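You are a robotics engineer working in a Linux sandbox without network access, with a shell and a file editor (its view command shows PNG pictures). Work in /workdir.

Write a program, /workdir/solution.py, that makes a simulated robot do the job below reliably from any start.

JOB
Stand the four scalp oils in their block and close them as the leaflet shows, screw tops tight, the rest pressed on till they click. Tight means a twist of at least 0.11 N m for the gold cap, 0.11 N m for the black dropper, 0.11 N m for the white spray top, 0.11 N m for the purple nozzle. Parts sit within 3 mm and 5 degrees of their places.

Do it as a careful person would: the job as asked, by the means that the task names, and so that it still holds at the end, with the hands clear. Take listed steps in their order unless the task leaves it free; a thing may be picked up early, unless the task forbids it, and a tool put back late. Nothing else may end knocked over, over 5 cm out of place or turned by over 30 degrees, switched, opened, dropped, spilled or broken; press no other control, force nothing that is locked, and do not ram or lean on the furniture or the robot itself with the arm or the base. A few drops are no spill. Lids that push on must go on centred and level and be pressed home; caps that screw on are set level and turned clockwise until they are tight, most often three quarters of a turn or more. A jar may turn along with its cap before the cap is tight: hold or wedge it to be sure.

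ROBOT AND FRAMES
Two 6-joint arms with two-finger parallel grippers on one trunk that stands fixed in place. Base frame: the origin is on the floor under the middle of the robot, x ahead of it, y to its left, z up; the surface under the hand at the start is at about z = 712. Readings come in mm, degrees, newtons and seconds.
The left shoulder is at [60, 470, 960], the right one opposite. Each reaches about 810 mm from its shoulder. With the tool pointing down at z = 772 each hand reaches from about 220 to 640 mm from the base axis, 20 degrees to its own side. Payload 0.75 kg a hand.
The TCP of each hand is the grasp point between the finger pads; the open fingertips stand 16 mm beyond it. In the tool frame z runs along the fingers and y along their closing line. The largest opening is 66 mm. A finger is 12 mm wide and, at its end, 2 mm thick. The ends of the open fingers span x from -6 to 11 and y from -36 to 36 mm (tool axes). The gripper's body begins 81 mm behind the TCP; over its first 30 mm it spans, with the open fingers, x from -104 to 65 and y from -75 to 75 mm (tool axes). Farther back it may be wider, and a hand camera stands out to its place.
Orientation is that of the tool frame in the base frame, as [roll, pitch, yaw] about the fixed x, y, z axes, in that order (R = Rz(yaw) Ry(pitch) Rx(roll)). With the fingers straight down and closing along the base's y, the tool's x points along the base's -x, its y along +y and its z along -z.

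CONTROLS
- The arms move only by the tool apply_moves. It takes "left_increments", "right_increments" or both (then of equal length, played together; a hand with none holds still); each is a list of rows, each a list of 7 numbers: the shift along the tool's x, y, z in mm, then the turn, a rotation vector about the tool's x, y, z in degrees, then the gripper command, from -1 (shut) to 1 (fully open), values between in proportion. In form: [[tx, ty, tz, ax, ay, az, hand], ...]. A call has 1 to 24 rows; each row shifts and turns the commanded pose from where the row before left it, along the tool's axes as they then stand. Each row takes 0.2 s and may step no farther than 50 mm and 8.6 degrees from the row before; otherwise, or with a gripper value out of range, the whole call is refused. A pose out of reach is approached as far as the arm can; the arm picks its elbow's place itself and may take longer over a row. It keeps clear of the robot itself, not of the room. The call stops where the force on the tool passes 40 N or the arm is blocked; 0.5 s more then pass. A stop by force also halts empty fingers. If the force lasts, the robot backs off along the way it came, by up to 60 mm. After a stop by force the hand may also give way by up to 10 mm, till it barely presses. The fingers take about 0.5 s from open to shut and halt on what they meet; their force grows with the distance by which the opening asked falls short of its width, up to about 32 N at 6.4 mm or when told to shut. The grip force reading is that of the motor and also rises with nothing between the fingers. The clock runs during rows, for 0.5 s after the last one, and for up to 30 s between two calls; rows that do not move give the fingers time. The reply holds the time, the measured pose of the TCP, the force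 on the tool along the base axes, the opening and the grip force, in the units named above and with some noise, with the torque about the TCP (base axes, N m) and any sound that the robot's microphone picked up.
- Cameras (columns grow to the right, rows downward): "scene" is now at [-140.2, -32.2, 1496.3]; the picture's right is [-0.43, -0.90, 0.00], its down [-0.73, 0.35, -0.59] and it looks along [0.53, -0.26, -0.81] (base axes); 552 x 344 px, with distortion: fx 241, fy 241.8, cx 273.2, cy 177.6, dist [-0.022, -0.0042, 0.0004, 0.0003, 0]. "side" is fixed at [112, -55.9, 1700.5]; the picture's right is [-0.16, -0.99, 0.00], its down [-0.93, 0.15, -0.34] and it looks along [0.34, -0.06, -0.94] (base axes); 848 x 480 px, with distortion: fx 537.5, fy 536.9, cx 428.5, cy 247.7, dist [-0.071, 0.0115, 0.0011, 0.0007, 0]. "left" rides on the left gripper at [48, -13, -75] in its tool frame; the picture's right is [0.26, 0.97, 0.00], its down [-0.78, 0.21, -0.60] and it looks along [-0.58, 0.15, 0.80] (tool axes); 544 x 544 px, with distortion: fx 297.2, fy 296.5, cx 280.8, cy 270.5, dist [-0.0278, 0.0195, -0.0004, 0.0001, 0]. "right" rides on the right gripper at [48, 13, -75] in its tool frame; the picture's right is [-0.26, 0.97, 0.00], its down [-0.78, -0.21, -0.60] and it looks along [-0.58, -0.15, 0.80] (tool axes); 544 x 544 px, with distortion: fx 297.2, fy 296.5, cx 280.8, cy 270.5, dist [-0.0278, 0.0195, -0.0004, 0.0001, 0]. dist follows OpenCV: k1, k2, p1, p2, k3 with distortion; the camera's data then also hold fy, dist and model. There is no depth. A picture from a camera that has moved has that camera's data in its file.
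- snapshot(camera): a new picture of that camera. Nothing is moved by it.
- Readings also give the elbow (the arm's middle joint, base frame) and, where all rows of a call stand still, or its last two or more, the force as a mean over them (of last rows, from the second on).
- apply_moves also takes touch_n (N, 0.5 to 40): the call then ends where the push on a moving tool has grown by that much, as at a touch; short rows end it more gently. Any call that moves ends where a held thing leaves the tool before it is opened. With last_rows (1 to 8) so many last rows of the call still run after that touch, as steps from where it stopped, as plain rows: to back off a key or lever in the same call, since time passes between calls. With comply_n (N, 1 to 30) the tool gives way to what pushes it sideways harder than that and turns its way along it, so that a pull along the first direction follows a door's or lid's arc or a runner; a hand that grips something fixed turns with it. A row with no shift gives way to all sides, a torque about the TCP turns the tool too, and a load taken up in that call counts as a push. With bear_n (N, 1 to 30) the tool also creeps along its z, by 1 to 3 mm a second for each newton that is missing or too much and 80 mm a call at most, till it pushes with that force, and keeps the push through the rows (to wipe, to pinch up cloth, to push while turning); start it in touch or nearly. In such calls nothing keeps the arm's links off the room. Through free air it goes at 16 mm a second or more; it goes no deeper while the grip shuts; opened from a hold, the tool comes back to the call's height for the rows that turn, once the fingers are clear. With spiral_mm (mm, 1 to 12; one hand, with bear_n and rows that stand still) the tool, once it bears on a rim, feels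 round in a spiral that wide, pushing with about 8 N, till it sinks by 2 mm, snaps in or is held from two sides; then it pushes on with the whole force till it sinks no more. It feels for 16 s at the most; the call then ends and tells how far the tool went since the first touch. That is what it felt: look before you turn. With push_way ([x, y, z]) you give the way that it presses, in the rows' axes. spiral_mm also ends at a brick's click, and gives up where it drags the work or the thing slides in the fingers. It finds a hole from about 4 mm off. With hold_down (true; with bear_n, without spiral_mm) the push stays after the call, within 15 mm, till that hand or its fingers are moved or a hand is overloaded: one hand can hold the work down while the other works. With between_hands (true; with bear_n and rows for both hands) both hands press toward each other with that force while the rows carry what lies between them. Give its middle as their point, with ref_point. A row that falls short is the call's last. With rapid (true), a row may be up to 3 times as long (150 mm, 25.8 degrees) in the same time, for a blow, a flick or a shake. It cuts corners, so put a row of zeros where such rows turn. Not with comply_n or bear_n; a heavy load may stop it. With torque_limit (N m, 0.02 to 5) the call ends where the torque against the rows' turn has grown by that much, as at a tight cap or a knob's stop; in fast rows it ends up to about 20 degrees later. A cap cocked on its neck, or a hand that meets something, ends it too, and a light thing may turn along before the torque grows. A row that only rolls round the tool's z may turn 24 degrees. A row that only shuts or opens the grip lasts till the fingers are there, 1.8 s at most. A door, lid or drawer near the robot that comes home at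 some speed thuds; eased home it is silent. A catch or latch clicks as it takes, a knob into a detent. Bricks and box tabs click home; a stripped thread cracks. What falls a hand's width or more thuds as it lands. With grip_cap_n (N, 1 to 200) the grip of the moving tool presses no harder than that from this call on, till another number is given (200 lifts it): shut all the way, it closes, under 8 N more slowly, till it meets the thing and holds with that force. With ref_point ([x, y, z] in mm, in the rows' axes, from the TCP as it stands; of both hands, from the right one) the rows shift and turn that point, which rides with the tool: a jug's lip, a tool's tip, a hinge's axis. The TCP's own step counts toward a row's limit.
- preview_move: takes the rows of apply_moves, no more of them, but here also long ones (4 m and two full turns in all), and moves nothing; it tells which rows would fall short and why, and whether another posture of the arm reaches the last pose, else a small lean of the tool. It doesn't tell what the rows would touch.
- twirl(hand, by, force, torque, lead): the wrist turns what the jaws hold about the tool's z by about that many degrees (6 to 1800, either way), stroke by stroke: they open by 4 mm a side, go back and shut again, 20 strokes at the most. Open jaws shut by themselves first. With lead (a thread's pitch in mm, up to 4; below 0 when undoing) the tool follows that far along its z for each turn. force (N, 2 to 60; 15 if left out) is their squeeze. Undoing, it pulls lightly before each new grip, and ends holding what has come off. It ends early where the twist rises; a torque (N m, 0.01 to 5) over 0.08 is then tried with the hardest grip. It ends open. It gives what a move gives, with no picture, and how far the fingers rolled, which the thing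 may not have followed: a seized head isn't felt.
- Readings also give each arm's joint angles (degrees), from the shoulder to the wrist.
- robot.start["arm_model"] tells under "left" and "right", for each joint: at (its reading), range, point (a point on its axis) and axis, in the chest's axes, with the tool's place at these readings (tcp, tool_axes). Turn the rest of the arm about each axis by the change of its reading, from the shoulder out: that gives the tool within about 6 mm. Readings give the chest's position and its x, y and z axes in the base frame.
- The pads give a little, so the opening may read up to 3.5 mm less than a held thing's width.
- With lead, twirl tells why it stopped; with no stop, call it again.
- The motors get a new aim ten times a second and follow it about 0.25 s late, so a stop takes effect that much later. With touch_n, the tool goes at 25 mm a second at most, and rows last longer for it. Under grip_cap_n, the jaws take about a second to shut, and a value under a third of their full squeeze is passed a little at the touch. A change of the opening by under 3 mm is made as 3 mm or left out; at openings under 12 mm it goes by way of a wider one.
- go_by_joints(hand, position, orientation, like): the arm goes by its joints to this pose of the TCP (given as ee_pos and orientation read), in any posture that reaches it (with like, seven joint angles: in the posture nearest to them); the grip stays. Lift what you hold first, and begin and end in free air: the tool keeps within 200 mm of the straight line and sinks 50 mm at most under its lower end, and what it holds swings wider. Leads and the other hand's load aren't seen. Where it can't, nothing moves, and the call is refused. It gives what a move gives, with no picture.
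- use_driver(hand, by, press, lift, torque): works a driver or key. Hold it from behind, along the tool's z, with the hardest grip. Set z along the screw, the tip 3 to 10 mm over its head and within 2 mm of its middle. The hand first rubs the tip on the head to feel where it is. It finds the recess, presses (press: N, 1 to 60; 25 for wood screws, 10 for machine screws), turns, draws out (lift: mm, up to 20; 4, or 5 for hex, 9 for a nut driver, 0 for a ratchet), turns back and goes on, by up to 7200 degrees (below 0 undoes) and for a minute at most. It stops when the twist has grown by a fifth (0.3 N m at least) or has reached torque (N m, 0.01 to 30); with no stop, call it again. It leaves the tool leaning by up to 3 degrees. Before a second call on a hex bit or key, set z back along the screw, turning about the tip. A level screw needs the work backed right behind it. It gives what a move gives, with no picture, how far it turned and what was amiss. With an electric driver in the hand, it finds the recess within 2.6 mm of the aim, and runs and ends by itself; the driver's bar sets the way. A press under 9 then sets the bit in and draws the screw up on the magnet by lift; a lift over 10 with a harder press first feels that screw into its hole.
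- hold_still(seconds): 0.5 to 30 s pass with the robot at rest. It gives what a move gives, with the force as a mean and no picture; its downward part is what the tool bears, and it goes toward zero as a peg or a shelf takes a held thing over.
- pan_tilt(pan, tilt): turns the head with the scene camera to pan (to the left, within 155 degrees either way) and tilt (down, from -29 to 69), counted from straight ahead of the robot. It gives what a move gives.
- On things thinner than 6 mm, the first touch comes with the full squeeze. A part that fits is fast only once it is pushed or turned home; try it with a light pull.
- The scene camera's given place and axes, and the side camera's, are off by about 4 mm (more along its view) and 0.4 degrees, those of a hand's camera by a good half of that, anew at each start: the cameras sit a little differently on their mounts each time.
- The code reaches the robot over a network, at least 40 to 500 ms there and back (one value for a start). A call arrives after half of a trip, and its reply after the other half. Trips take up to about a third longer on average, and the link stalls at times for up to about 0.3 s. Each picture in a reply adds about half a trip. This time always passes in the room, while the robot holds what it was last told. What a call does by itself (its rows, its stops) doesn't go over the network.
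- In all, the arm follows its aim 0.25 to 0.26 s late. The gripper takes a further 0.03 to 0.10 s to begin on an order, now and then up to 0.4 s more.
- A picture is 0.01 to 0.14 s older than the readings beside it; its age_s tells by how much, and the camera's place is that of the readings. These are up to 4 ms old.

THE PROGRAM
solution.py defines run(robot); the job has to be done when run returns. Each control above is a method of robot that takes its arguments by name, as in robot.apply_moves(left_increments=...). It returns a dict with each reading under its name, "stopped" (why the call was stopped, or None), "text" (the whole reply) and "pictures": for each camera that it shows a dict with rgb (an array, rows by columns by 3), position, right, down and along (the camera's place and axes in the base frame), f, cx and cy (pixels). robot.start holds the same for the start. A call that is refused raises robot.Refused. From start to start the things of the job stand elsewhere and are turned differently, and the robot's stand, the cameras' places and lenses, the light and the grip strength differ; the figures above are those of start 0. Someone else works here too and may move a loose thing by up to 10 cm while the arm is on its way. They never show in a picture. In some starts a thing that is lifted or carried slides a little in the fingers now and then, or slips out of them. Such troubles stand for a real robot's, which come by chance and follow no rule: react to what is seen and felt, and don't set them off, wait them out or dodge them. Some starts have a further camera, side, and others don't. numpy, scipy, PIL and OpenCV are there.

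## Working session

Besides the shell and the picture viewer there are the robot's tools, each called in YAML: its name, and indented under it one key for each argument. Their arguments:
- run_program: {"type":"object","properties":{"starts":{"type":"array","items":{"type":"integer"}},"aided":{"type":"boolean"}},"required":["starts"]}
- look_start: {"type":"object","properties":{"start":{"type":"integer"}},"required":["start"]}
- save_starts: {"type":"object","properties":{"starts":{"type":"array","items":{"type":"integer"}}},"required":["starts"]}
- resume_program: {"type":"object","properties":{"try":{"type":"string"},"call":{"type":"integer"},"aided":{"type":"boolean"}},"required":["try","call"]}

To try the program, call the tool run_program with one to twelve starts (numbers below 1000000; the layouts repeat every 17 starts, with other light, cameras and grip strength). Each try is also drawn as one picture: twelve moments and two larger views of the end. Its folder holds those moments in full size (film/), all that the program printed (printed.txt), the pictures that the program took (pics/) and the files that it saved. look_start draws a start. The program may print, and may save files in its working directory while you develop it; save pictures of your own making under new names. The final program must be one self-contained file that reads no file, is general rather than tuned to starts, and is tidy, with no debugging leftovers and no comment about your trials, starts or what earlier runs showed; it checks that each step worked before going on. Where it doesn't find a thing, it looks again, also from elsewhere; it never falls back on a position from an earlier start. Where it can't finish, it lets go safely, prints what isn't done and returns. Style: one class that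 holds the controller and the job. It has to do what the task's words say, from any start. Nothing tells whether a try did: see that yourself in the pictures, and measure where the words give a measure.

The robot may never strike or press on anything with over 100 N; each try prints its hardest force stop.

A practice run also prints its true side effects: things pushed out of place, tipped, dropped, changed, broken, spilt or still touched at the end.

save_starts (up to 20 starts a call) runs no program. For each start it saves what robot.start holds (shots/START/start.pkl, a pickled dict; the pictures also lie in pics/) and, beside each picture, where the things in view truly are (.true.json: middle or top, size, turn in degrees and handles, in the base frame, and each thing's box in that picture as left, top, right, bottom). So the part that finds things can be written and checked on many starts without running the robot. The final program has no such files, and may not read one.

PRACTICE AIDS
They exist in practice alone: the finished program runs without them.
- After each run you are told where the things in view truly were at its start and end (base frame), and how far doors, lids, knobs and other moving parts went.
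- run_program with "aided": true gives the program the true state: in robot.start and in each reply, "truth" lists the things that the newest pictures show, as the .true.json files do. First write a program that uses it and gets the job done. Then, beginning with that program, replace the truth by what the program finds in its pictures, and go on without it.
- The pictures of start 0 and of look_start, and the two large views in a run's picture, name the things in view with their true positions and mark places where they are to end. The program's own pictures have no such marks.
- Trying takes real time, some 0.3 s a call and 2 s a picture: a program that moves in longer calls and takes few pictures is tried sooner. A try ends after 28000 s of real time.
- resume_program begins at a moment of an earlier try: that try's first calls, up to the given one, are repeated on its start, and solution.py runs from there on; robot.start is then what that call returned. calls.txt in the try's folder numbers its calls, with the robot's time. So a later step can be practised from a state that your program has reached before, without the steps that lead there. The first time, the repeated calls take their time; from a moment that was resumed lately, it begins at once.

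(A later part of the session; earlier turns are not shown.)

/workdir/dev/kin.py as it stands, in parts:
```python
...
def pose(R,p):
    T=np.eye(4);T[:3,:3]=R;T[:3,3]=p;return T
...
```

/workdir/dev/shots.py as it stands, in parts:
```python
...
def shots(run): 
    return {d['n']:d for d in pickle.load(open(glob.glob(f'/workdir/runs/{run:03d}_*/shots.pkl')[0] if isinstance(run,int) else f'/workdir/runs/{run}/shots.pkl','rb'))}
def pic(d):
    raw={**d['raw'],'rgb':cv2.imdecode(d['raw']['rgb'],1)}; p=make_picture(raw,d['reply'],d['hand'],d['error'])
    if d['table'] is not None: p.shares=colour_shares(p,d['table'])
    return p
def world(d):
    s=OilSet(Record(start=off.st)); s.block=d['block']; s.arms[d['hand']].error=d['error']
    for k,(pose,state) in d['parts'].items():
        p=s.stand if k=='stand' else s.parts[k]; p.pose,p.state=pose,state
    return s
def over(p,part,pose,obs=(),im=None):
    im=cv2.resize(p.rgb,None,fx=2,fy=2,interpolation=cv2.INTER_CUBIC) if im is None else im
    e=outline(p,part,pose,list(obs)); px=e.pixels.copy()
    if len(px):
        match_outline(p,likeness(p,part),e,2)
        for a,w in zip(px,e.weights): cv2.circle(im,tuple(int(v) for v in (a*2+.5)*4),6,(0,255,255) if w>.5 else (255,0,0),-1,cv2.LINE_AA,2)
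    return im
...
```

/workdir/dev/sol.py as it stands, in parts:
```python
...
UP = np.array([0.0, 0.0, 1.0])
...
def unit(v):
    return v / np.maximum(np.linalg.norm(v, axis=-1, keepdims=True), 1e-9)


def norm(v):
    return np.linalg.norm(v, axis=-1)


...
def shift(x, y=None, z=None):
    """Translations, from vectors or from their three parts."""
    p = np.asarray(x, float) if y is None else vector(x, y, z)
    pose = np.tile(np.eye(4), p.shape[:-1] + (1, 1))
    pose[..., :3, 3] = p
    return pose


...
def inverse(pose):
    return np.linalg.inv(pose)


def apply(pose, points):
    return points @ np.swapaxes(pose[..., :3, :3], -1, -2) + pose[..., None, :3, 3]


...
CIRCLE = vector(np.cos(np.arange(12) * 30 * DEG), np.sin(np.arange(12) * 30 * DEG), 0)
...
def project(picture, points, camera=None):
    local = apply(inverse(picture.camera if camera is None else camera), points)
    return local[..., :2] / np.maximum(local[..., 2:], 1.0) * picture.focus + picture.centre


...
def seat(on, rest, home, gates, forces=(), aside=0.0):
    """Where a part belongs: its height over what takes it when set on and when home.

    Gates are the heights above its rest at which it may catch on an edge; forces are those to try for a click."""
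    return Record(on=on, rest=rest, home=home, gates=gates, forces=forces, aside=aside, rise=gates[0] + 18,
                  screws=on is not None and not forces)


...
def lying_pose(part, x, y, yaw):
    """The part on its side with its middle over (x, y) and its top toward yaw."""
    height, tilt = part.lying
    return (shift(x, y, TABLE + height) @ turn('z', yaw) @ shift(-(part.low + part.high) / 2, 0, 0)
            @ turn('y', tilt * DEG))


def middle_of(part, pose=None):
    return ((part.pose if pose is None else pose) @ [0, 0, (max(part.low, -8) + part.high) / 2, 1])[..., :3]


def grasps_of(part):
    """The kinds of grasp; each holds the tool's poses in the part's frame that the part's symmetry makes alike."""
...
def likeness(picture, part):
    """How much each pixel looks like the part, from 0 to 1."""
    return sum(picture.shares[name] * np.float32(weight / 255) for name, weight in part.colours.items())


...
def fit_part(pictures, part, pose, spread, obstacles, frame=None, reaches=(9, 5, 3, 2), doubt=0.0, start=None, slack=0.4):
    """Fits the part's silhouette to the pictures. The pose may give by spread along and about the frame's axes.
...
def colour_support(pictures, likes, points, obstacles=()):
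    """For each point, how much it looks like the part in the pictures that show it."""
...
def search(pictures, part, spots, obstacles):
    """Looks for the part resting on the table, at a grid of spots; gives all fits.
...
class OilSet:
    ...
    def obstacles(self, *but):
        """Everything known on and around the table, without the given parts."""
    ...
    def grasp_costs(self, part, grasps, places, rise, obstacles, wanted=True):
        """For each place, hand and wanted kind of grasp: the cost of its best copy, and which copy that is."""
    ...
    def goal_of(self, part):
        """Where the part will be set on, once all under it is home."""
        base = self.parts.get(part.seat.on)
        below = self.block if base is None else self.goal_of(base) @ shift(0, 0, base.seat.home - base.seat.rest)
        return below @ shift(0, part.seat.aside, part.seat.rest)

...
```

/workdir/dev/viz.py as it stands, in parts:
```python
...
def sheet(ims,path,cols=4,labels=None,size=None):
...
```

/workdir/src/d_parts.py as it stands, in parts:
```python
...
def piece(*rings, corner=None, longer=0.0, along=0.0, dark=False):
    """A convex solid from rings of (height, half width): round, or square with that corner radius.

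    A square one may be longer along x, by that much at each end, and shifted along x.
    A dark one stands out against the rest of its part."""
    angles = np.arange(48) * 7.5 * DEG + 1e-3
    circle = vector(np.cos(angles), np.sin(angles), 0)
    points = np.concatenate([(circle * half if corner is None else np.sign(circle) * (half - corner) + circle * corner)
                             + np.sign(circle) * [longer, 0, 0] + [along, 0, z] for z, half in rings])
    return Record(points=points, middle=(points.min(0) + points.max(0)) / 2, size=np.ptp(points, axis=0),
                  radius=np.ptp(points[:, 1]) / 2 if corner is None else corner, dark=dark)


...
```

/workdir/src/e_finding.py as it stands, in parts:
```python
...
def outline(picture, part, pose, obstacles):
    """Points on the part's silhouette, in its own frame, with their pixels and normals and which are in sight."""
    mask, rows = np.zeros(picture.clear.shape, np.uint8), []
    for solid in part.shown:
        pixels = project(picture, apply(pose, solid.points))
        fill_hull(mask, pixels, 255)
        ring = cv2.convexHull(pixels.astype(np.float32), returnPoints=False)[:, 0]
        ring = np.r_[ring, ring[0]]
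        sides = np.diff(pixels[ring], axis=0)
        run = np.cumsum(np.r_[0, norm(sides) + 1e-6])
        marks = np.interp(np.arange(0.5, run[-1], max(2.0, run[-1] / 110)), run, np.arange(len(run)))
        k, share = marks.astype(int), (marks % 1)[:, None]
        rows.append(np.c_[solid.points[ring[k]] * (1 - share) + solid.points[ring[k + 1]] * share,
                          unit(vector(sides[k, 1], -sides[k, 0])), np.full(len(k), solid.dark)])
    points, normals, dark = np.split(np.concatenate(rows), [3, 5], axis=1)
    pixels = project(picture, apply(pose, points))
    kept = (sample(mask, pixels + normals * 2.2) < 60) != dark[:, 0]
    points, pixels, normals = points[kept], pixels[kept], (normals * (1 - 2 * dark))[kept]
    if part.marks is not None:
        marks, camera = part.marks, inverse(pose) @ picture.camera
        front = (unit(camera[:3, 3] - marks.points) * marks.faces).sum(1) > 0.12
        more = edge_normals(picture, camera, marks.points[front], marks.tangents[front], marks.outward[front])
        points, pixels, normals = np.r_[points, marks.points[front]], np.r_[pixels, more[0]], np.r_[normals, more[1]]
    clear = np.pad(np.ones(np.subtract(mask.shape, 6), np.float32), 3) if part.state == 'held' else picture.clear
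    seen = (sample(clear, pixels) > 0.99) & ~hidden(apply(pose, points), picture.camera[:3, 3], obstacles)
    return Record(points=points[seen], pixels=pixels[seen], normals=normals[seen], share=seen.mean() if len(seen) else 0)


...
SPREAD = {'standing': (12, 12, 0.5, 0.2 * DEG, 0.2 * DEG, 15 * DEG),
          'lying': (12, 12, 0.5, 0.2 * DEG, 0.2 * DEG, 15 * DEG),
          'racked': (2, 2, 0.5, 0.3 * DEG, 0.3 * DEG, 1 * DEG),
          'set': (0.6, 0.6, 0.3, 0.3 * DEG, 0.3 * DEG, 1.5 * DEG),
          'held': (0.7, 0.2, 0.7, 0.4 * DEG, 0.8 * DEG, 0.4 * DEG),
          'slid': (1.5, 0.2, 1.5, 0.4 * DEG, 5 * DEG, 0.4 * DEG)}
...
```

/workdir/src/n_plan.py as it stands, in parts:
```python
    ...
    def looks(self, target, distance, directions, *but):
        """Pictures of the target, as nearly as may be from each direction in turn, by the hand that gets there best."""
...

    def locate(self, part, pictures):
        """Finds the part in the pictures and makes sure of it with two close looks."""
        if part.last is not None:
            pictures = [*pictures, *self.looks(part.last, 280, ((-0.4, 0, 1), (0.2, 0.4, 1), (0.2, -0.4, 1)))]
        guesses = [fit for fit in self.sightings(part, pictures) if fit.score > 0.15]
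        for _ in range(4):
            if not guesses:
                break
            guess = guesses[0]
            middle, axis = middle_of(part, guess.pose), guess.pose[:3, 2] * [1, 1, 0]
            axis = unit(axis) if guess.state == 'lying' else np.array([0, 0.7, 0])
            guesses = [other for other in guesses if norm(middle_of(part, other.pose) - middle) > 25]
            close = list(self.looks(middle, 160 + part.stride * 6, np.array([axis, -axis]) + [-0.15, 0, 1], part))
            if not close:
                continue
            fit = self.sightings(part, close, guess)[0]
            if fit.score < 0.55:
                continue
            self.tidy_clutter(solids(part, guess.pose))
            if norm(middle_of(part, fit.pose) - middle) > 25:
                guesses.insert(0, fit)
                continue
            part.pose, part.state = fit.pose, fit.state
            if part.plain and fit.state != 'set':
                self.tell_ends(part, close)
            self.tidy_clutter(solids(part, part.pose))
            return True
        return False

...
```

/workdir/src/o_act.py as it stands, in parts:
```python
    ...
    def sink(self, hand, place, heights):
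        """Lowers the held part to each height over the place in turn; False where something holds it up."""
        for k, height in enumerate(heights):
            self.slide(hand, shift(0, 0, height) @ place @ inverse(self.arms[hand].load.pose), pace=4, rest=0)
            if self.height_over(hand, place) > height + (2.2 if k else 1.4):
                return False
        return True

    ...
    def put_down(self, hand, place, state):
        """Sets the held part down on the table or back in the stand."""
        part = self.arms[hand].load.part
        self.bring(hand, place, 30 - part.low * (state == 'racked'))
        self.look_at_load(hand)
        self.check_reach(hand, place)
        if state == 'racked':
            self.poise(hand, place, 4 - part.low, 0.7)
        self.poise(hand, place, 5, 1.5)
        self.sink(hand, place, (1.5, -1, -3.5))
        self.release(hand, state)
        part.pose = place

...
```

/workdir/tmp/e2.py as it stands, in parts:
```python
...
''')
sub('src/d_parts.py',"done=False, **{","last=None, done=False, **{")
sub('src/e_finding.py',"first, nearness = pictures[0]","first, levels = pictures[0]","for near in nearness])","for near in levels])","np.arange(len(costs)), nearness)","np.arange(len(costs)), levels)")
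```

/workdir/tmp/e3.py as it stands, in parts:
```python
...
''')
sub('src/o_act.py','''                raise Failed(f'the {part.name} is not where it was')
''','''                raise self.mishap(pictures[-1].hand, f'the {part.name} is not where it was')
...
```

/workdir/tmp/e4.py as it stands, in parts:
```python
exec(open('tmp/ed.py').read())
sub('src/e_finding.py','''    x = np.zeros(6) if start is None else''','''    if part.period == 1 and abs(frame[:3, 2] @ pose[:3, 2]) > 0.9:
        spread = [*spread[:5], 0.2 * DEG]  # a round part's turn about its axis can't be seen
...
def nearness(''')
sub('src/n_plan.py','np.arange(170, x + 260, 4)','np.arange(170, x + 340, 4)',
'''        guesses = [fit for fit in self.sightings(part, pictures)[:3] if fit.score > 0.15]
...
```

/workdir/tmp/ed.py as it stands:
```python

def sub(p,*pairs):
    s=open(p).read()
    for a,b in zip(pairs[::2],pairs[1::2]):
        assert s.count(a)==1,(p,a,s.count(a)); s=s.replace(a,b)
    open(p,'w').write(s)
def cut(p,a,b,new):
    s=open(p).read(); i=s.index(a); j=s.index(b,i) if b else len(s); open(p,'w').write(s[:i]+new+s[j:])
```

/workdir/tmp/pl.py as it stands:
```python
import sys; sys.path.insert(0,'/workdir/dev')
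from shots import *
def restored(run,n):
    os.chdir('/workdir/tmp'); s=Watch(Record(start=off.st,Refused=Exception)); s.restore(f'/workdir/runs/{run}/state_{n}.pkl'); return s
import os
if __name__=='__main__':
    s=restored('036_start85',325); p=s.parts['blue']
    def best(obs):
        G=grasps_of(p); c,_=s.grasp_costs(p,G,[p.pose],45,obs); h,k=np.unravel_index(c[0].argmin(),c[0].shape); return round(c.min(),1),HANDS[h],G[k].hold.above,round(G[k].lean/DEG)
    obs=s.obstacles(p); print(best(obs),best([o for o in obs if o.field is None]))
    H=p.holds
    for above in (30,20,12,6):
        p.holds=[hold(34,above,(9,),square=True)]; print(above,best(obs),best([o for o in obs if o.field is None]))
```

```bash
cd /workdir && ls runs | tail -12; grep -an "plug" runs/037_start95/log.txt | head -70 | cut -c1-190; cat tmp/crop2.py; cat dev/shots.py
```

```text
036_start86
036_start87
036_start88
036_start89
037_start90
037_start91
037_start92
037_start93
037_start94
037_start95
037_start96
037_start97
28:121/248   sight plug 9 sta [759. 154.] 0.50 3.0 | lyi [737. -20.] 0.49 2.0 | lyi [ 409. -452.] 0.47 3.0
29:127/266   sight plug 2 lyi [705. -95.] 0.88 1.0 | lyi [ 484. -433.] 0.40 1.7 | lyi [ 487. -433.] 0.37 1.6
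30:132/280   sight plug 2 lyi [662. -71.] 0.56 2.0 | lyi [667. -14.] 0.49 2.0 | lyi [667. -10.] 0.46 2.0
31:132/280 located plug None False
56:217/446   sight plug 9 lyi [732. -25.] 1.09 0.8 | lyi [732. -23.] 0.84 0.9 | rac [ 565. -121.] 0.96 0.8
58:222/458   sight plug 2 rac [ 565. -120.] 1.04 1.7 | rac [ 565. -120.] 1.04 1.7 | sta [728. 211.] 0.75 1.0
59:222/458 located plug racked err [ 0.3  0.2 -0.2] tilt 0/0 
151:404/704 == state plug
152:404/704 plan plug right lean 25 w 16 standing [315.  -9. 720.] cost 8.6 0.3s
163:427/737 plan plug left lean 10 w 16 set [447. 186. 801.] cost 4.1 0.1s
166:430/746 FAILED Failed('the roller ball plug is not where it was') ['mount', 'mount', 'transfer', 'pick', 'pick', 'refit', 'refit']
171:495/841   sight plug 12 lyi [312. -24.] 0.69 5.0 | lyi [311. -27.] 0.64 5.0 | sta [311. -26.] 0.56 5.0
172:502/863   sight plug 2 lyi [311. -23.] 0.38 2.0 | lyi [309. -27.] 0.35 2.0 | lyi [218. -61.] 0.38 1.0
173:507/878   sight plug 2 sta [310. -27.] 0.44 1.9 | lyi [308. -26.] 0.43 1.8 | lyi [310. -26.] 0.43 1.8
175:512/891   sight plug 2 sta [310. -28.] 0.35 2.0 | lyi [310. -28.] 0.33 2.0 | lyi [203. -21.] 0.26 1.5
176:517/904   sight plug 2 lyi [311. -24.] 1.28 1.0 | lyi [311. -26.] 1.02 1.0 | sta [310. -29.] 0.66 1.0
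177:517/904 located plug None False
183:579/994   sight plug 12 lyi [311. -26.] 0.66 5.0 | lyi [313. -24.] 0.65 5.0 | sta [310. -26.] 0.57 5.0
184:584/1010   sight plug 2 lyi [310. -28.] 0.50 2.0 | sta [310. -27.] 0.46 2.0 | lyi [309. -27.] 0.40 2.0
186:590/1029   sight plug 2 lyi [309. -30.] 0.50 2.0 | sta [309. -28.] 0.42 2.0 | lyi [308. -28.] 0.41 2.0
187:595/1041   sight plug 2 lyi [311. -25.] 1.14 1.0 | lyi [311. -26.] 0.95 1.0 | sta [310. -28.] 0.78 1.0
189:600/1055   sight plug 2 lyi [310. -25.] 0.53 2.0 | sta [308. -32.] 0.41 2.0 | sta [221. -87.] 0.42 1.0
190:600/1055 located plug None False
195:661/1149   sight plug 12 lyi [310. -26.] 1.00 4.0 | lyi [310. -23.] 0.70 4.0 | sta [310. -26.] 0.61 4.0
196:666/1164   sight plug 2 lyi [310. -25.] 0.49 2.0 | sta [309. -29.] 0.35 2.0 | lyi [310. -29.] 0.32 2.0
199:672/1182   sight plug 2 lyi [310. -26.] 0.59 2.0 | lyi [311. -25.] 0.48 2.0 | sta [310. -28.] 0.36 2.0
201:677/1195   sight plug 2 lyi [310. -26.] 0.49 2.0 | lyi [311. -31.] 0.36 2.0 | sta [308. -34.] 0.34 2.0
202:681/1207   sight plug 2 lyi [311. -24.] 1.22 1.0 | lyi [311. -26.] 1.01 1.0 | sta [309. -30.] 0.73 1.0
203:681/1207 located plug None False
import sys; sys.path.insert(0,'/workdir/dev')
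from shots import *
# crop2 run key lo hi : all pictures in the range that show the thing
run,key=sys.argv[1:3]; S=shots(run); ims=[]; lab=[]; lo,hi=map(int,sys.argv[3:5]); W=None
for n in sorted(S):
    d=S[n]
    if 'marble bottle block' in d['seen'] and d['block'] is not None: W=d['block']@inverse(shift(*d['seen']['marble bottle block']['centre'][:2],746))
    t=d['seen'].get(KEY[key])
    if not lo<=n<=hi or not t or n-1 in S or (n-2 in S and d['stage']=='survey'): continue
    p=pic(d); s=world(d); part=s.parts[key]
    c=apply(W,np.array([t['centre']])); u,v=project(p,c)[0]; r=int(300*26/norm(c[0]-p.camera[:3,3]))
    if not(0<u<544 and 0<v<544): continue
    im=cv2.getRectSubPix(p.rgb,(2*r,2*r),(float(u),float(v))); lk=cv2.getRectSubPix(np.uint8(255*likeness(p,part).clip(0,1)),(2*r,2*r),(float(u),float(v)))
    ims+=[cv2.resize(im,(400,400),interpolation=cv2.INTER_CUBIC),cv2.resize(np.dstack([lk]*3),(400,400),interpolation=cv2.INTER_NEAREST)]; lab+=['%d %s'%(n,d['stage']),'d %.0f'%norm(c[0]-p.camera[:3,3])]
viz.sheet(ims[:24],'/workdir/tmp/a.png',8,lab,size=190)
from watch import *
import off
def shots(run): 
    return {d['n']:d for d in pickle.load(open(glob.glob(f'/workdir/runs/{run:03d}_*/shots.pkl')[0] if isinstance(run,int) else f'/workdir/runs/{run}/shots.pkl','rb'))}
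def pic(d):
    raw={**d['raw'],'rgb':cv2.imdecode(d['raw']['rgb'],1)}; p=make_picture(raw,d['reply'],d['hand'],d['error'])
    if d['table'] is not None: p.shares=colour_shares(p,d['table'])
    return p
def world(d):
    s=OilSet(Record(start=off.st)); s.block=d['block']; s.arms[d['hand']].error=d['error']
    for k,(pose,state) in d['parts'].items():
        p=s.stand if k=='stand' else s.parts[k]; p.pose,p.state=pose,state
    return s
def over(p,part,pose,obs=(),im=None):
    im=cv2.resize(p.rgb,None,fx=2,fy=2,interpolation=cv2.INTER_CUBIC) if im is None else im
    e=outline(p,part,pose,list(obs)); px=e.pixels.copy()
    if len(px):
        match_outline(p,likeness(p,part),e,2)
        for a,w in zip(px,e.weights): cv2.circle(im,tuple(int(v) for v in (a*2+.5)*4),6,(0,255,255) if w>.5 else (255,0,0),-1,cv2.LINE_AA,2)
    return im
def show(run,ns,cols=3,size=540,zoom=None):
    S=shots(run); ims=[]
    for n in ns:
        d=S[n]; p=pic(d); s=world(d); im=cv2.resize(p.rgb,None,fx=2,fy=2,interpolation=cv2.INTER_CUBIC)
        if d['load']:
            part=s.parts[d['load'][0]]; f=fit_part([p],part,p.tool@d['load'][1],SPREAD['held'],[],p.tool@PADS,(6,4,2),.5); im=over(p,part,f.pose,im=im)
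        for k,q in s.parts.items():
            if q.pose is not None and q.state!='held' and (inverse(p.camera)@q.pose)[2,3]>30: im=over(p,q,q.pose,s.obstacles(q)[1:],im)
        if d['block'] is not None:
            for a in project(p,apply(d['block'],BLOCK_EDGES.points)): cv2.circle(im,tuple(int(v) for v in np.clip(a*2+.5,-99,9999)*4),5,(255,0,255),-1,cv2.LINE_AA,2)
        if zoom: im=im[zoom[1]*2:zoom[3]*2,zoom[0]*2:zoom[2]*2]
        ims.append(im)
    viz.sheet(ims,'/workdir/tmp/a.png',cols,['%d %s'%(n,S[n]['stage']) for n in ns],size=size)
if __name__=='__main__':
    a=sys.argv[1:]; show(int(a[0]) if a[0].isdigit() else a[0],list(map(int,a[1:])),cols=3 if len(a)<8 else 4,size=540 if len(a)<8 else 400)
```

View /workdir/tmp/a.png

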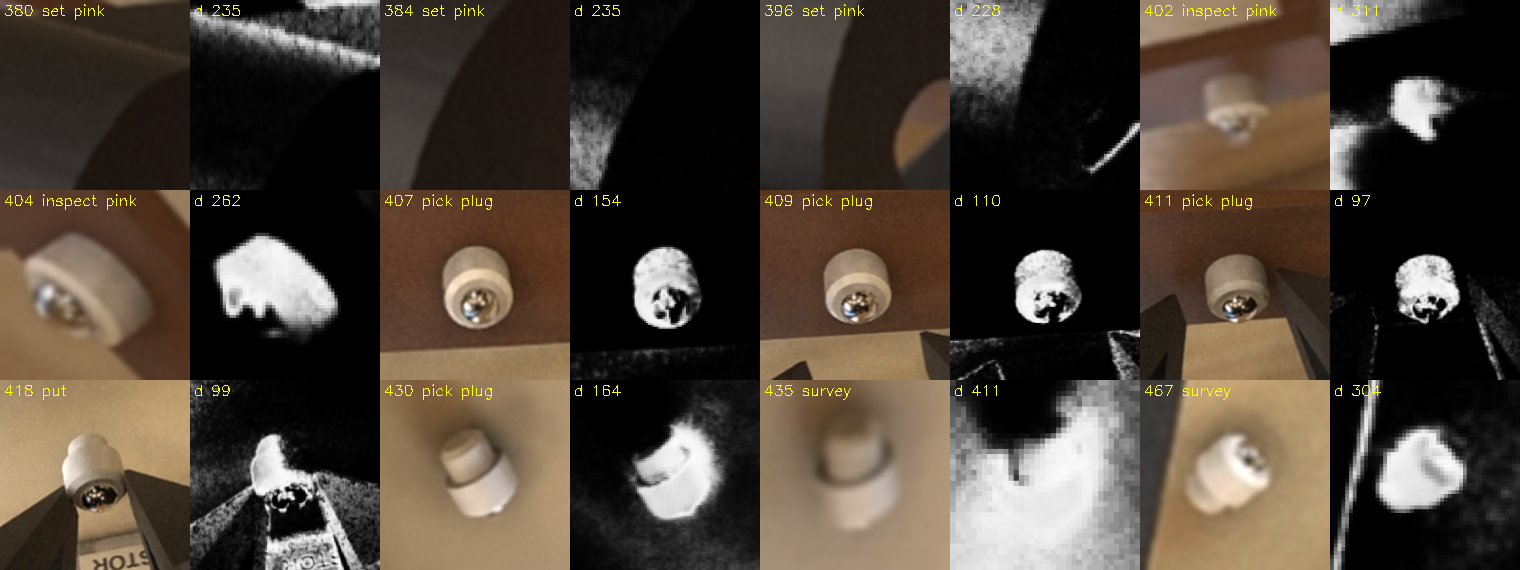

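```bash
cd /workdir && python3 tmp/crop2.py 037_start95 plug 496 600; sed -n 151,170p runs/037_start95/log.txt | cut -c1-170
```

```text
404/704 == state plug
404/704 plan plug right lean 25 w 16 standing [315.  -9. 720.] cost 8.6 0.3s
406/712     off right 0.7 [-3.1  3.   4.8] [ 42.  45.  61. -23.  57.  52.]
407/712   refit s1.13 v0.82 [0.  0.2 0.2] err [0.3 0.4 0. ] tilt 0/0 
409/714   refit s1.08 v0.82 [-0.3  0.   0. ] err [0.  0.4 0. ] tilt 0/0 
410/716     off right 0.4 [ 1.3 -3.5 -1.1] [ 41.  51.  60. -24.  51.  54.]
411/716   refit s1.21 v0.77 [-0.1 -0.1  0.2] err [0.1 0.3 0.1] tilt 0/0 
411/716     off right 0.35 [ 1.3 -3.5 -1.1] [ 41.  51.  60. -24.  51.  54.]
412/718     off right 0.35 [2.8 1.2 3.3] [ 41.  51.  60. -24.  51.  54.]
416/723 picked gap 15.0 23.2
418/726   load s0.84 [ 0.4 -0.4  0.3]  err [ 0.1 -0.2 -0.2] tilt 1/4 
423/732     sink False 1.5:[0.3 1.2 4.4]
427/737 plan plug left lean 10 w 16 set [447. 186. 801.] cost 4.1 0.1s
429/746     off left 0.7 [-4.1  0.7 -1.9] [-56.  49.  64. -16.  69. 101.]
430/746   refit s0.25 v1.00 [ 0.  -1.9 -0. ] err [ 5.1 14.1  3. ] tilt 0/90 dyaw 159
430/746 FAILED Failed('the roller ball plug is not where it was') ['mount', 'mount', 'transfer', 'pick', 'pick', 'refit', 'refit']
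430/746 MAKE SAFE NoneType: None
433/751 == state survey
489/831 clutter 9567 bare 378
492/838     off right 0.7 [ 5.  -3.1  0.3] [  69.   47.   54.  -17.   80. -142.]
```

View /workdir/tmp/a.png

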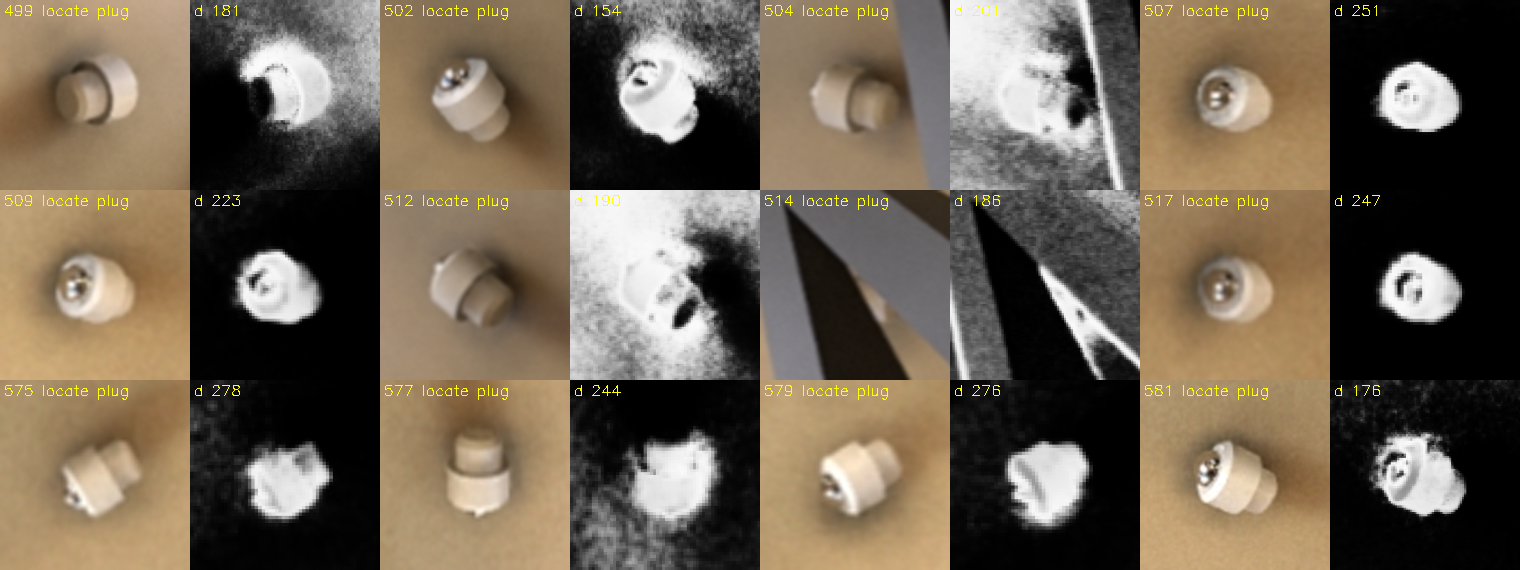

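```bash
cd /workdir && grep -a "plan .* \(standing\|lying\) " runs/03[3-7]_*/log.txt | sed 's/runs.//; s/.log.txt//' | cut -c1-120; cat > tmp/t1.py <<'E'
from pl import *
import re
for run in ('034_start68','034_start72','037_start95'):
    n=int(re.search(r'(\d+)/\d+ == state plug',open(f'/workdir/runs/{run}/log.txt').read()).group(1))
    s=restored(run,n); p=s.parts['plug']; G=grasps_of(p); obs=s.obstacles(p)
    a,_=s.grasp_costs(p,G,[p.pose],45,obs); b,_=s.grasp_costs(p,G,[s.goal_of(p)],p.seat.rise,obs); e=np.array([g.cost for g in G])
    c=(a+b+e)[0]
    print(run,p.pose[:3,3].round(),s.goal_of(p)[:3,3].round(),[(HANDS[h],round(G[c[h].argmin()].lean/DEG),a[0,h,c[h].argmin()].round(1),b[0,h,c[h].argmin()].round(1),e[c[h].argmin()].round(1)) for h in (0,1)])
E
cd tmp && python3 t1.py
```

```text
033_start54:364/710 plan gold right lean 85 w 25 lying [354.  12. 724.] cost 9.8 2.7s RSS 560
033_start54:749/1384 plan nozzle left lean 125 w 30 lying [500. 465. 731.] cost 11.8 2.1s RSS 641
033_start58:251/512 plan gold left lean 110 w 25 lying [300.  52. 724.] cost 13.7 6.8s RSS 875
033_start61:166/379 plan gold left lean -90 w 32 lying [345. 224. 724.] cost 13.4 2.9s RSS 608
033_start61:355/640 plan plug right lean 25 w 16 standing [315.  -9. 720.] cost 8.5 0.3s
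033_start62:156/352 plan cover right lean 20 w 24 standing [315. -29. 712.] cost 8.6 2.8s
033_start62:415/688 plan gold right lean 105 w 25 lying [270.  56. 724.] cost 9.7 2.6s RSS 538
033_start65:708/1063 plan nozzle left lean -110 w 30 lying [503. 413. 731.] cost 10.1 3.2s RSS 782
034_start67:832/1340 plan tip right lean -90 w 21 lying [324.   2. 719.] cost 12.3 1.1s RSS 559
034_start68:160/324 plan pink right lean 65 w 22 standing [358. -86. 712.] cost 19.0 0.6s
034_start68:479/655 plan plug right lean 10 w 16 standing [358. -86. 720.] cost 8.6 0.2s
034_start69:332/602 plan plug right lean 20 w 16 standing [306.  89. 720.] cost 8.4 0.3s
034_start72:344/552 plan plug right lean 15 w 16 standing [314. -68. 720.] cost 8.4 0.3s
035_start75:159/329 plan gold left lean -110 w 25 lying [277. 383. 724.] cost 13.5 6.1s RSS 779
035_start76:362/588 plan gold right lean 100 w 25 lying [307.  35. 724.] cost 9.6 3.9s RSS 564
035_start76:434/698 plan gold right lean 100 w 25 lying [307.  35. 724.] cost 9.8 2.8s RSS 628
035_start76:519/825 plan gold right lean -90 w 32 lying [ 247. -105.  724.] cost 12.0 2.1s
035_start77:160/366 plan cover left lean 15 w 24 standing [339.  -9. 712.] cost 8.3 2.0s
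035_start78:160/329 plan gold left lean -90 w 32 lying [345. 225. 724.] cost 13.3 6.1s RSS 618
035_start78:260/483 plan brown left lean -105 w 27 lying [356. 166. 726.] cost 9.7 1.0s
035_start79:158/338 plan cover right lean 20 w 24 standing [314. -30. 712.] cost 8.6 3.8s
035_start79:432/712 plan green left lean 105 w 38 lying [242.  35. 731.] cost 10.0 1.9s RSS 553
035_start79:592/937 plan gold right lean -95 w 25 lying [ 322. -163.  724.] cost 9.7 2.2s RSS 599
035_start79:674/1055 plan gold right lean -95 w 25 lying [ 322. -143.  724.] cost 9.7 2.8s RSS 627
035_start80:1011/1799 plan tip left lean -105 w 13.6 lying [491. 434. 719.] cost 11.0 1.7s RSS 689
035_start81:895/1714 plan nozzle right lean 105 w 30 lying [ 383. -253.  731.] cost 10.5 1.2s
036_start82:779/1125 plan nozzle left lean -110 w 30 lying [504. 415. 731.] cost 10.1 2.8s RSS 830
036_start84:893/1486 plan tip right lean -90 w 21 lying [325.   2. 719.] cost 12.3 1.3s RSS 549
036_start85:167/372 plan pink right lean 60 w 22 standing [358. -85. 712.] cost 19.2 0.4s
036_start86:327/655 plan plug right lean 20 w 16 standing [306.  89. 720.] cost 8.7 0.3s
036_start87:897/1435 plan tip right lean -110 w 13.6 lying [ 327. -111.  719.] cost 11.5 1.8s RSS 645
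036_start88:386/610 plan gold right lean 85 w 25 lying [336.   5. 724.] cost 9.7 2.8s RSS 557
036_start88:775/1158 plan nozzle left lean 125 w 30 lying [501. 466. 731.] cost 11.8 2.2s RSS 654
036_start89:340/625 plan plug right lean 15 w 16 standing [313. -67. 720.] cost 8.4 0.4s
037_start91:412/707 plan plug right lean 10 w 16 standing [303.  38. 720.] cost 8.2 0.3s
037_start91:475/784 plan gold right lean -90 w 25 lying [ 298. -117.  724.] cost 9.6 3.9s RSS 705
037_start92:265/582 plan gold left lean 110 w 25 lying [301.  53. 724.] cost 13.6 6.8s RSS 829
037_start92:795/1372 plan cover right lean 20 w 24 standing [316.  59. 712.] cost 11.2 1.0s
037_start93:384/623 plan gold right lean 100 w 25 lying [306.  35. 724.] cost 9.7 4.1s RSS 546
037_start94:161/335 plan cover left lean 15 w 24 standing [339.  -9. 712.] cost 8.4 1.9s
037_start94:723/1050 plan nozzle left lean -110 w 30 lying [501. 467. 731.] cost 10.1 3.4s RSS 706
037_start94:828/1207 plan tip right lean -90 w 21 lying [336.   1. 719.] cost 12.8 1.3s
037_start95:222/458 plan gold left lean -90 w 32 lying [345. 225. 724.] cost 13.3 4.8s RSS 675
037_start95:404/704 plan plug right lean 25 w 16 standing [315.  -9. 720.] cost 8.6 0.3s
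037_start96:157/366 plan cover right lean 20 w 24 standing [314. -29. 712.] cost 8.6 5.1s
037_start96:428/725 plan gold right lean -95 w 25 lying [ 322. -163.  724.] cost 9.6 3.0s RSS 554
034_start68 [ 560. -205.  793.] [545.  94. 801.] [('left', -135, np.float64(inf), np.float64(inf), np.float64(0.0)), ('right', 55, np.float64(1.0), np.float64(4.7), np.float64(0.0))]
034_start72 [ 553. -126.  792.] [501. 191. 801.] [('left', -135, np.float64(inf), np.float64(inf), np.float64(0.0)), ('right', -135, np.float64(inf), np.float64(inf), np.float64(0.0))]
037_start95 [ 565. -120.  792.] [447. 186. 801.] [('left', -135, np.float64(inf), np.float64(inf), np.float64(0.0)), ('right', -135, np.float64(inf), np.float64(inf), np.float64(0.0))]
```

```bash
cd /workdir && python3 - <<'E'
exec(open('tmp/ed.py').read())
sub('src/o_act.py',"""        self.sink(hand, place, (1.5, -1, -3.5))
""","""        for height in (1.5, -1, -3.5):
            self.sink(hand, place, [height])
""")
sub('src/n_plan.py',"""    def locate(self, part, pictures):
""","""    def close_looks(self, part, guess):
        \"\"\"Two close pictures of a guessed place; it looks from more sides while a sheen around it is like the part.\"\"\"
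        middle = middle_of(part, guess.pose)
        axis = unit(guess.pose[:3, 2] * [1, 1, 0]) if guess.state == 'lying' else np.array([0, 0.7, 0])
        across, ring = np.cross(UP, axis), middle + CIRCLE * (6 * part.stride + 8)
        ways, pictures = np.array([axis, -axis, across, -across, axis * 0]) + [-0.15, 0, 1], []
        for picture in self.looks(middle, 160 + part.stride * 6, ways, part):
            picture.sheen = colour_support([picture], [likeness(picture, part)], ring).mean()
            pictures.append(picture)
            if sum(other.sheen < 0.25 for other in pictures) == 2:
                break
        return sorted(pictures, key=lambda picture: picture.sheen)[:2]

    def locate(self, part, pictures):
""","""            guess = guesses[0]
            middle, axis = middle_of(part, guess.pose), guess.pose[:3, 2] * [1, 1, 0]
            axis = unit(axis) if guess.state == 'lying' else np.array([0, 0.7, 0])
            guesses = [other for other in guesses if norm(middle_of(part, other.pose) - middle) > 25]
            close = list(self.looks(middle, 160 + part.stride * 6, np.array([axis, -axis]) + [-0.15, 0, 1], part))
""","""            guess, middle = guesses[0], middle_of(part, guesses[0].pose)
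            guesses = [other for other in guesses if norm(middle_of(part, other.pose) - middle) > 25]
            close = self.close_looks(part, guess)
""")
E
python3 dev/build.py; cat > tmp/t2.py <<'E'
from pl import *
import sys
# sheen and single-view support for all locate pictures of white parts
for run in sys.argv[1:]:
    S=shots(run); out=[]
    for n,d in sorted(S.items()):
        if not d['stage'].startswith('locate'): continue
        k=d['stage'].split()[1]
        t=d['seen'].get(KEY[k])
        if not t or k=='stand': continue
        p=pic(d); s=world(d); part=s.parts[k]
        if 'marble bottle block' in d['seen']: W=d['block']@inverse(shift(*d['seen']['marble bottle block']['centre'][:2],746))
        c=apply(W,np.array([t['centre']]))[0]
        if k in('spray','dropper'): continue
        u,v=project(p,c[None])[0]
        if norm(c-p.camera[:3,3])>260 or abs(u-272)>120 or abs(v-220)>150: continue
        out.append('%s%d:%.2f'%(k[:2],n,colour_support([p],[likeness(p,part)],c+CIRCLE*(6*part.stride+8)).mean()))
    print(run,' '.join(out))
E
cd tmp; python3 t2.py 037_start95 037_start94 037_start91 037_start92 036_start86
```

```text
037_start95 br107:0.07 br109:0.07 bl111:0.07 bl113:0.07 gr115:0.07 gr117:0.07 pi119:0.12 pi121:0.12 go136:0.07 go139:0.17 co150:0.07 co152:0.07 no154:0.18 no156:0.07 ti158:0.07 ti161:0.07 pl219:0.14 pl222:0.07 pl493:0.10 pl499:0.25 pl502:0.19 pl504:0.39 pl507:0.07 pl509:0.07 pl512:0.48 pl517:0.07 pl577:0.14 pl581:0.09 pl584:0.12 pl587:0.07 pl590:0.45 pl592:0.26 pl597:0.07 pl600:0.61 pl659:0.23 pl663:0.08 pl666:0.41 pl669:0.53 pl672:0.07 pl674:0.09 pl677:0.38 pl681:0.07
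037_start94 br111:0.07 br113:0.07 bl115:0.07 bl117:0.07 gr119:0.07 gr121:0.07 pi123:0.17 pi125:0.07 pl127:0.20 pl130:0.07 go133:0.18 go136:0.07 co148:0.07 co151:0.07 no153:0.07 no155:0.07 ti158:0.07 ti161:0.07
037_start91 br110:0.07 br112:0.07 bl114:0.07 bl116:0.07 gr118:0.07 gr120:0.07 pi122:0.12 pi124:0.07 pl126:0.12 pl130:0.16 go133:0.09 go136:0.13 co148:0.07 co151:0.07 no161:0.18 no164:0.07 ti168:0.07 ti171:0.07 co229:0.07 co231:0.07
037_start92 br109:0.07 br111:0.07 bl113:0.12 bl115:0.07 gr117:0.12 gr120:0.12 pi123:0.07 pi125:0.07 go142:0.07 go145:0.23 co177:0.07 co180:0.07 no182:0.16 no184:0.07 ti186:0.07 ti189:0.07 pl254:0.21 pl257:0.07
036_start86 br108:0.07 br110:0.07 bl112:0.07 bl114:0.07 gr116:0.12 gr118:0.07 pi120:0.07 pi124:0.09 pl126:0.07 pl128:0.11 go131:0.17 go134:0.12 co145:0.07 co147:0.07 no149:0.18 no152:0.07 ti154:0.07 ti157:0.07
```

```bash
cd /workdir/tmp && cat > t3.py <<'E'
from pl import *
run='037_start95'; S=shots(run); ims=[]; lab=[]
d=S[512]; s=world(d); part=s.parts['plug']
W=d['block']@inverse(shift(*S[493]['seen'].get('marble bottle block',S[404]['seen']['marble bottle block'])['centre'][:2],746))
t=d['seen'][KEY['plug']]; print(t); c=apply(W,np.array([t['centre']]))[0]; print(c)
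T=lying_pose(part,c[0],c[1],(t['yaw']-90)*DEG)
for pair in ((499,502),(581,584),(590,592),(663,666),(507,509)):
    P=[pic(S[n]) for n in pair]
    f=fit_part(P,part,T,SPREAD['lying'],[]); g=fit_part(P,part,T,SPREAD['lying'],[],reaches=(4,3,2),doubt=.5)
    print(pair,'%.2f %.2f'%(f.support,g.support),middle_of(part,f.pose).round(1),middle_of(part,g.pose).round(1),['%.2f'%fit_part([p],part,T,SPREAD['lying'],[]).support for p in P])
    for p,n in zip(P,pair):
        im=over(p,part,f.pose); u,v=project(p,c[None])[0]*2
        ims.append(cv2.getRectSubPix(im,(160,160),(float(u),float(v)))); lab.append(str(n))
viz.sheet(ims,'/workdir/tmp/a.png',5,lab,size=300)
E
python3 t3.py
```

```text
{'name': 'roller ball plug', 'centre': [311.0, -26.0, 720.0], 'size': [16.0, 16.0, 22.0], 'yaw': -14.0, 'tilt': 90, 'foot_top_z': [712.0, 728.0]}
[309.45 -24.99 720.  ]
(499, 502) 0.61 0.86 [310.4 -25.5 721.2] [310.3 -25.6 721.4] ['0.26', '0.92']
(581, 584) 0.70 0.89 [310.4 -25.6 720.9] [310.3 -25.7 721. ] ['1.09', '0.50']
(590, 592) 0.37 0.68 [310.7 -27.4 720. ] [310.8 -27.1 720. ] ['0.35', '0.00']
(663, 666) 0.50 0.81 [310.5 -24.7 720.2] [310.4 -25.2 720.6] ['1.04', '0.18']
(507, 509) 1.08 1.21 [310.6 -24.9 720. ] [310.6 -25.  720. ] ['1.12', '1.07']
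```

View /workdir/tmp/a.png

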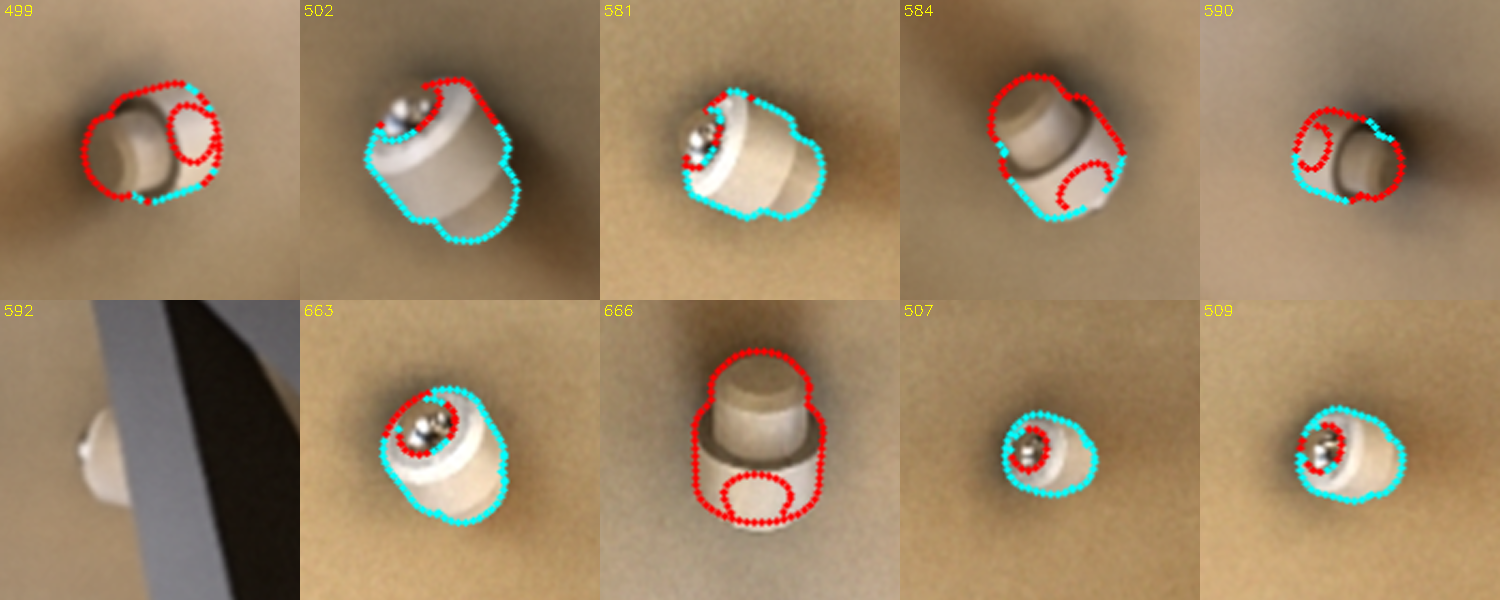

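```bash
cd /workdir && cat > tmp/t4.py <<'E'
import re,glob,collections,numpy as np
T=collections.defaultdict(list); F=collections.defaultdict(list)
for f in sorted(glob.glob('runs/03[3-7]_*/log.txt')):
    L=open(f,errors='ignore').read().split('\n'); cur=[]
    for l in L:
        m=re.search(r'sight (\w+) (\d+) (\w+) \[\s*([-\d.]+)\s+([-\d.]+)\s*\] ([\d.]+) ([\d.]+)',l)
        if m and int(m[2])<=2: cur.append((m[3],float(m[4]),float(m[5]),float(m[6])*min(float(m[7])/1.2,1)))
        m=re.search(r'located (\w+) (\w+) (.*)',l)
        if m:
            k=m[1]
            if m[2]!='None':
                e=re.search(r'err \[(.*?)\]',m[3]); err=np.abs(np.array(e[1].split(),float)).max() if e else 99
                (T if err<8 else F)[k].append((round(cur[-1][3],2),f[5:16],'ACC' if err>=8 else cur[-1][0]))
                for c in cur[:-1]:
                    if np.hypot(c[1]-cur[-1][1],c[2]-cur[-1][2])>25: F[k].append((round(c[3],2),f[5:16],c[1:3]))
            else:
                for c in cur: F[k].append((round(c[3],2),f[5:16],c[1:3],'?'))
            cur=[]
for k in T:
    print(k,len(T[k]),'true low',sorted(T[k])[:5]); print('    false high',len(F[k]),sorted(F[k],key=lambda a:-a[0])[:7])
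E
python3 tmp/t4.py | sed "s/_start/_/g; s/'//g"
```

```text
stand 40 true low [(1.05, 033_54, sta), (1.06, 034_67, sta), (1.09, 034_66, sta), (1.12, 034_71, sta), (1.13, 036_82, sta)]
    false high 1 [(0.54, 037_92, (389.0, -438.0), ?)]
brown 44 true low [(0.56, 036_85, sta), (0.63, 035_78, lyi), (0.69, 037_92, sta), (0.73, 035_75, sta), (0.73, 035_78, sta)]
    false high 6 [(0.36, 035_78, (449.0, 186.0), ?), (0.33, 035_78, (449.0, 186.0), ?), (0.28, 035_78, (449.0, 187.0), ?), (0.28, 035_78, (451.0, 190.0), ?), (0.28, 035_78, (452.0, 191.0), ?), (0.27, 035_78, (452.0, 191.0), ?)]
blue 41 true low [(0.55, 034_71, sta), (0.58, 033_54, sta), (0.66, 035_81, sta), (0.67, 036_86, sta), (0.68, 036_84, sta)]
    false high 1 [(0.23, 037_97, (404.0, -414.0))]
green 42 true low [(0.98, 035_81, sta), (1.0, 036_85, sta), (1.01, 035_76, sta), (1.04, 034_68, sta), (1.04, 034_71, sta)]
    false high 0 []
pink 40 true low [(0.93, 036_83, sta), (0.93, 037_92, sta), (0.94, 034_71, sta), (0.96, 036_88, sta), (0.98, 035_81, sta)]
    false high 0 []
plug 40 true low [(0.73, 033_65, rac), (0.75, 036_82, rac), (0.83, 035_75, rac), (0.97, 034_67, rac), (0.98, 035_78, rac)]
    false high 112 [(1.07, 037_95, (311.0, -24.0), ?), (1.02, 037_95, (311.0, -24.0), ?), (0.95, 037_95, (311.0, -25.0), ?), (0.73, 037_95, (705.0, -95.0), ?), (0.59, 037_95, (310.0, -26.0), ?), (0.56, 037_95, (662.0, -71.0), ?), (0.54, 034_72, (784.0, -65.0), ?)]
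gold 44 true low [(0.86, 037_92, lyi), (0.9, 037_93, lyi), (0.91, 035_76, lyi), (0.92, 035_78, lyi), (0.93, 035_76, lyi)]
    false high 4 [(1.02, 033_63, ACC), (1.0, 033_63, ACC), (1.0, 033_63, ACC), (0.96, 033_63, ACC)]
dropper 41 true low [(1.27, 035_75, rac), (1.38, 033_54, rac), (1.38, 037_97, rac), (1.39, 035_81, rac), (1.4, 033_64, rac)]
    false high 6 [(0.58, 033_64, (677.0, -362.0), ?), (0.58, 037_92, (557.0, -149.0), ?), (0.47, 037_92, (193.0, -299.0), ?), (0.4, 033_64, (417.0, -184.0), ?), (0.4, 033_64, (176.0, 79.0), ?), (0.28, 033_64, (431.0, -619.0), ?)]
spray 41 true low [(1.02, 036_88, rac), (1.08, 037_96, rac), (1.13, 035_78, rac), (1.16, 037_91, rac), (1.18, 033_61, rac)]
    false high 18 [(0.96, 037_92, (303.0, -167.0), ?), (0.83, 033_58, (500.0, -46.0), ?), (0.57, 037_92, (673.0, 86.0), ?), (0.38, 037_92, (784.0, -180.0), ?), (0.36, 033_58, (502.0, -39.0), ?), (0.33, 033_58, (507.0, -29.0), ?), (0.32, 035_77, (466.0, 66.0), ?)]
cover 41 true low [(0.82, 033_65, sta), (0.88, 036_82, sta), (1.0, 037_96, sta), (1.01, 034_70, sta), (1.01, 036_87, sta)]
    false high 4 [(1.03, 037_91, (819.0, 298.0), ?), (0.51, 037_91, (740.0, 129.0), ?), (0.38, 035_80, (662.0, 166.0)), (0.36, 035_81, (679.0, -60.0))]
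nozzle 43 true low [(0.74, 035_81, lyi), (0.79, 035_76, lyi), (0.8, 035_75, lyi), (0.9, 036_89, lyi), (1.01, 034_66, lyi)]
    false high 1 [(0.15, 036_83, (759.0, -37.0), ?)]
tip 42 true low [(0.85, 034_71, lyi), (0.85, 037_92, lyi), (0.94, 034_70, lyi), (0.95, 034_68, lyi), (0.95, 035_79, lyi)]
    false high 1 [(0.54, 033_61, (357.0, -130.0))]
```

```bash
cd /workdir && python3 - <<'E'
exec(open('tmp/ed.py').read())
sub('src/e_finding.py',"""    for solid in part.shown:
        pixels = project""","""    for solid in part.shown:
        if solid.dark and (inverse(pose) @ picture.camera)[2, 3] < -20:
            continue
        pixels = project""")
sub('src/d_parts.py',"A dark one stands out against the rest of its part.","A dark one stands out against the top of its part.")
E
python3 dev/build.py; cd tmp; cat > t3.py <<'E'
from pl import *
import re
ims=[]; lab=[]
for run,k in (('036_start85','brown'),('034_start71','blue'),('033_start54','blue'),('037_start92','brown'),('036_start86','blue')):
    S=shots(run); ns=[n for n in sorted(S) if S[n]['stage']=='locate '+k][:2]
    nx=[n for n in sorted(S) if n>ns[-1]][0]; s=world(S[nx]); part=s.parts[k]; T=part.pose; obs=s.obstacles(part)
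    for n in ns:
        p=pic(S[n]); f=fit_part([p],part,T,SPREAD['standing'],obs); im=over(p,part,f.pose,obs); u,v=project(p,middle_of(part)[None])[0]*2
        ims.append(cv2.getRectSubPix(im,(300,300),(float(u),float(v)))); lab.append('%s %d %.2f %.2f'%(run[-2:],n,f.support,f.sight))
viz.sheet(ims,'/workdir/tmp/a.png',5,lab,size=300)
E
python3 t3.py
```

```text
(no output)
```

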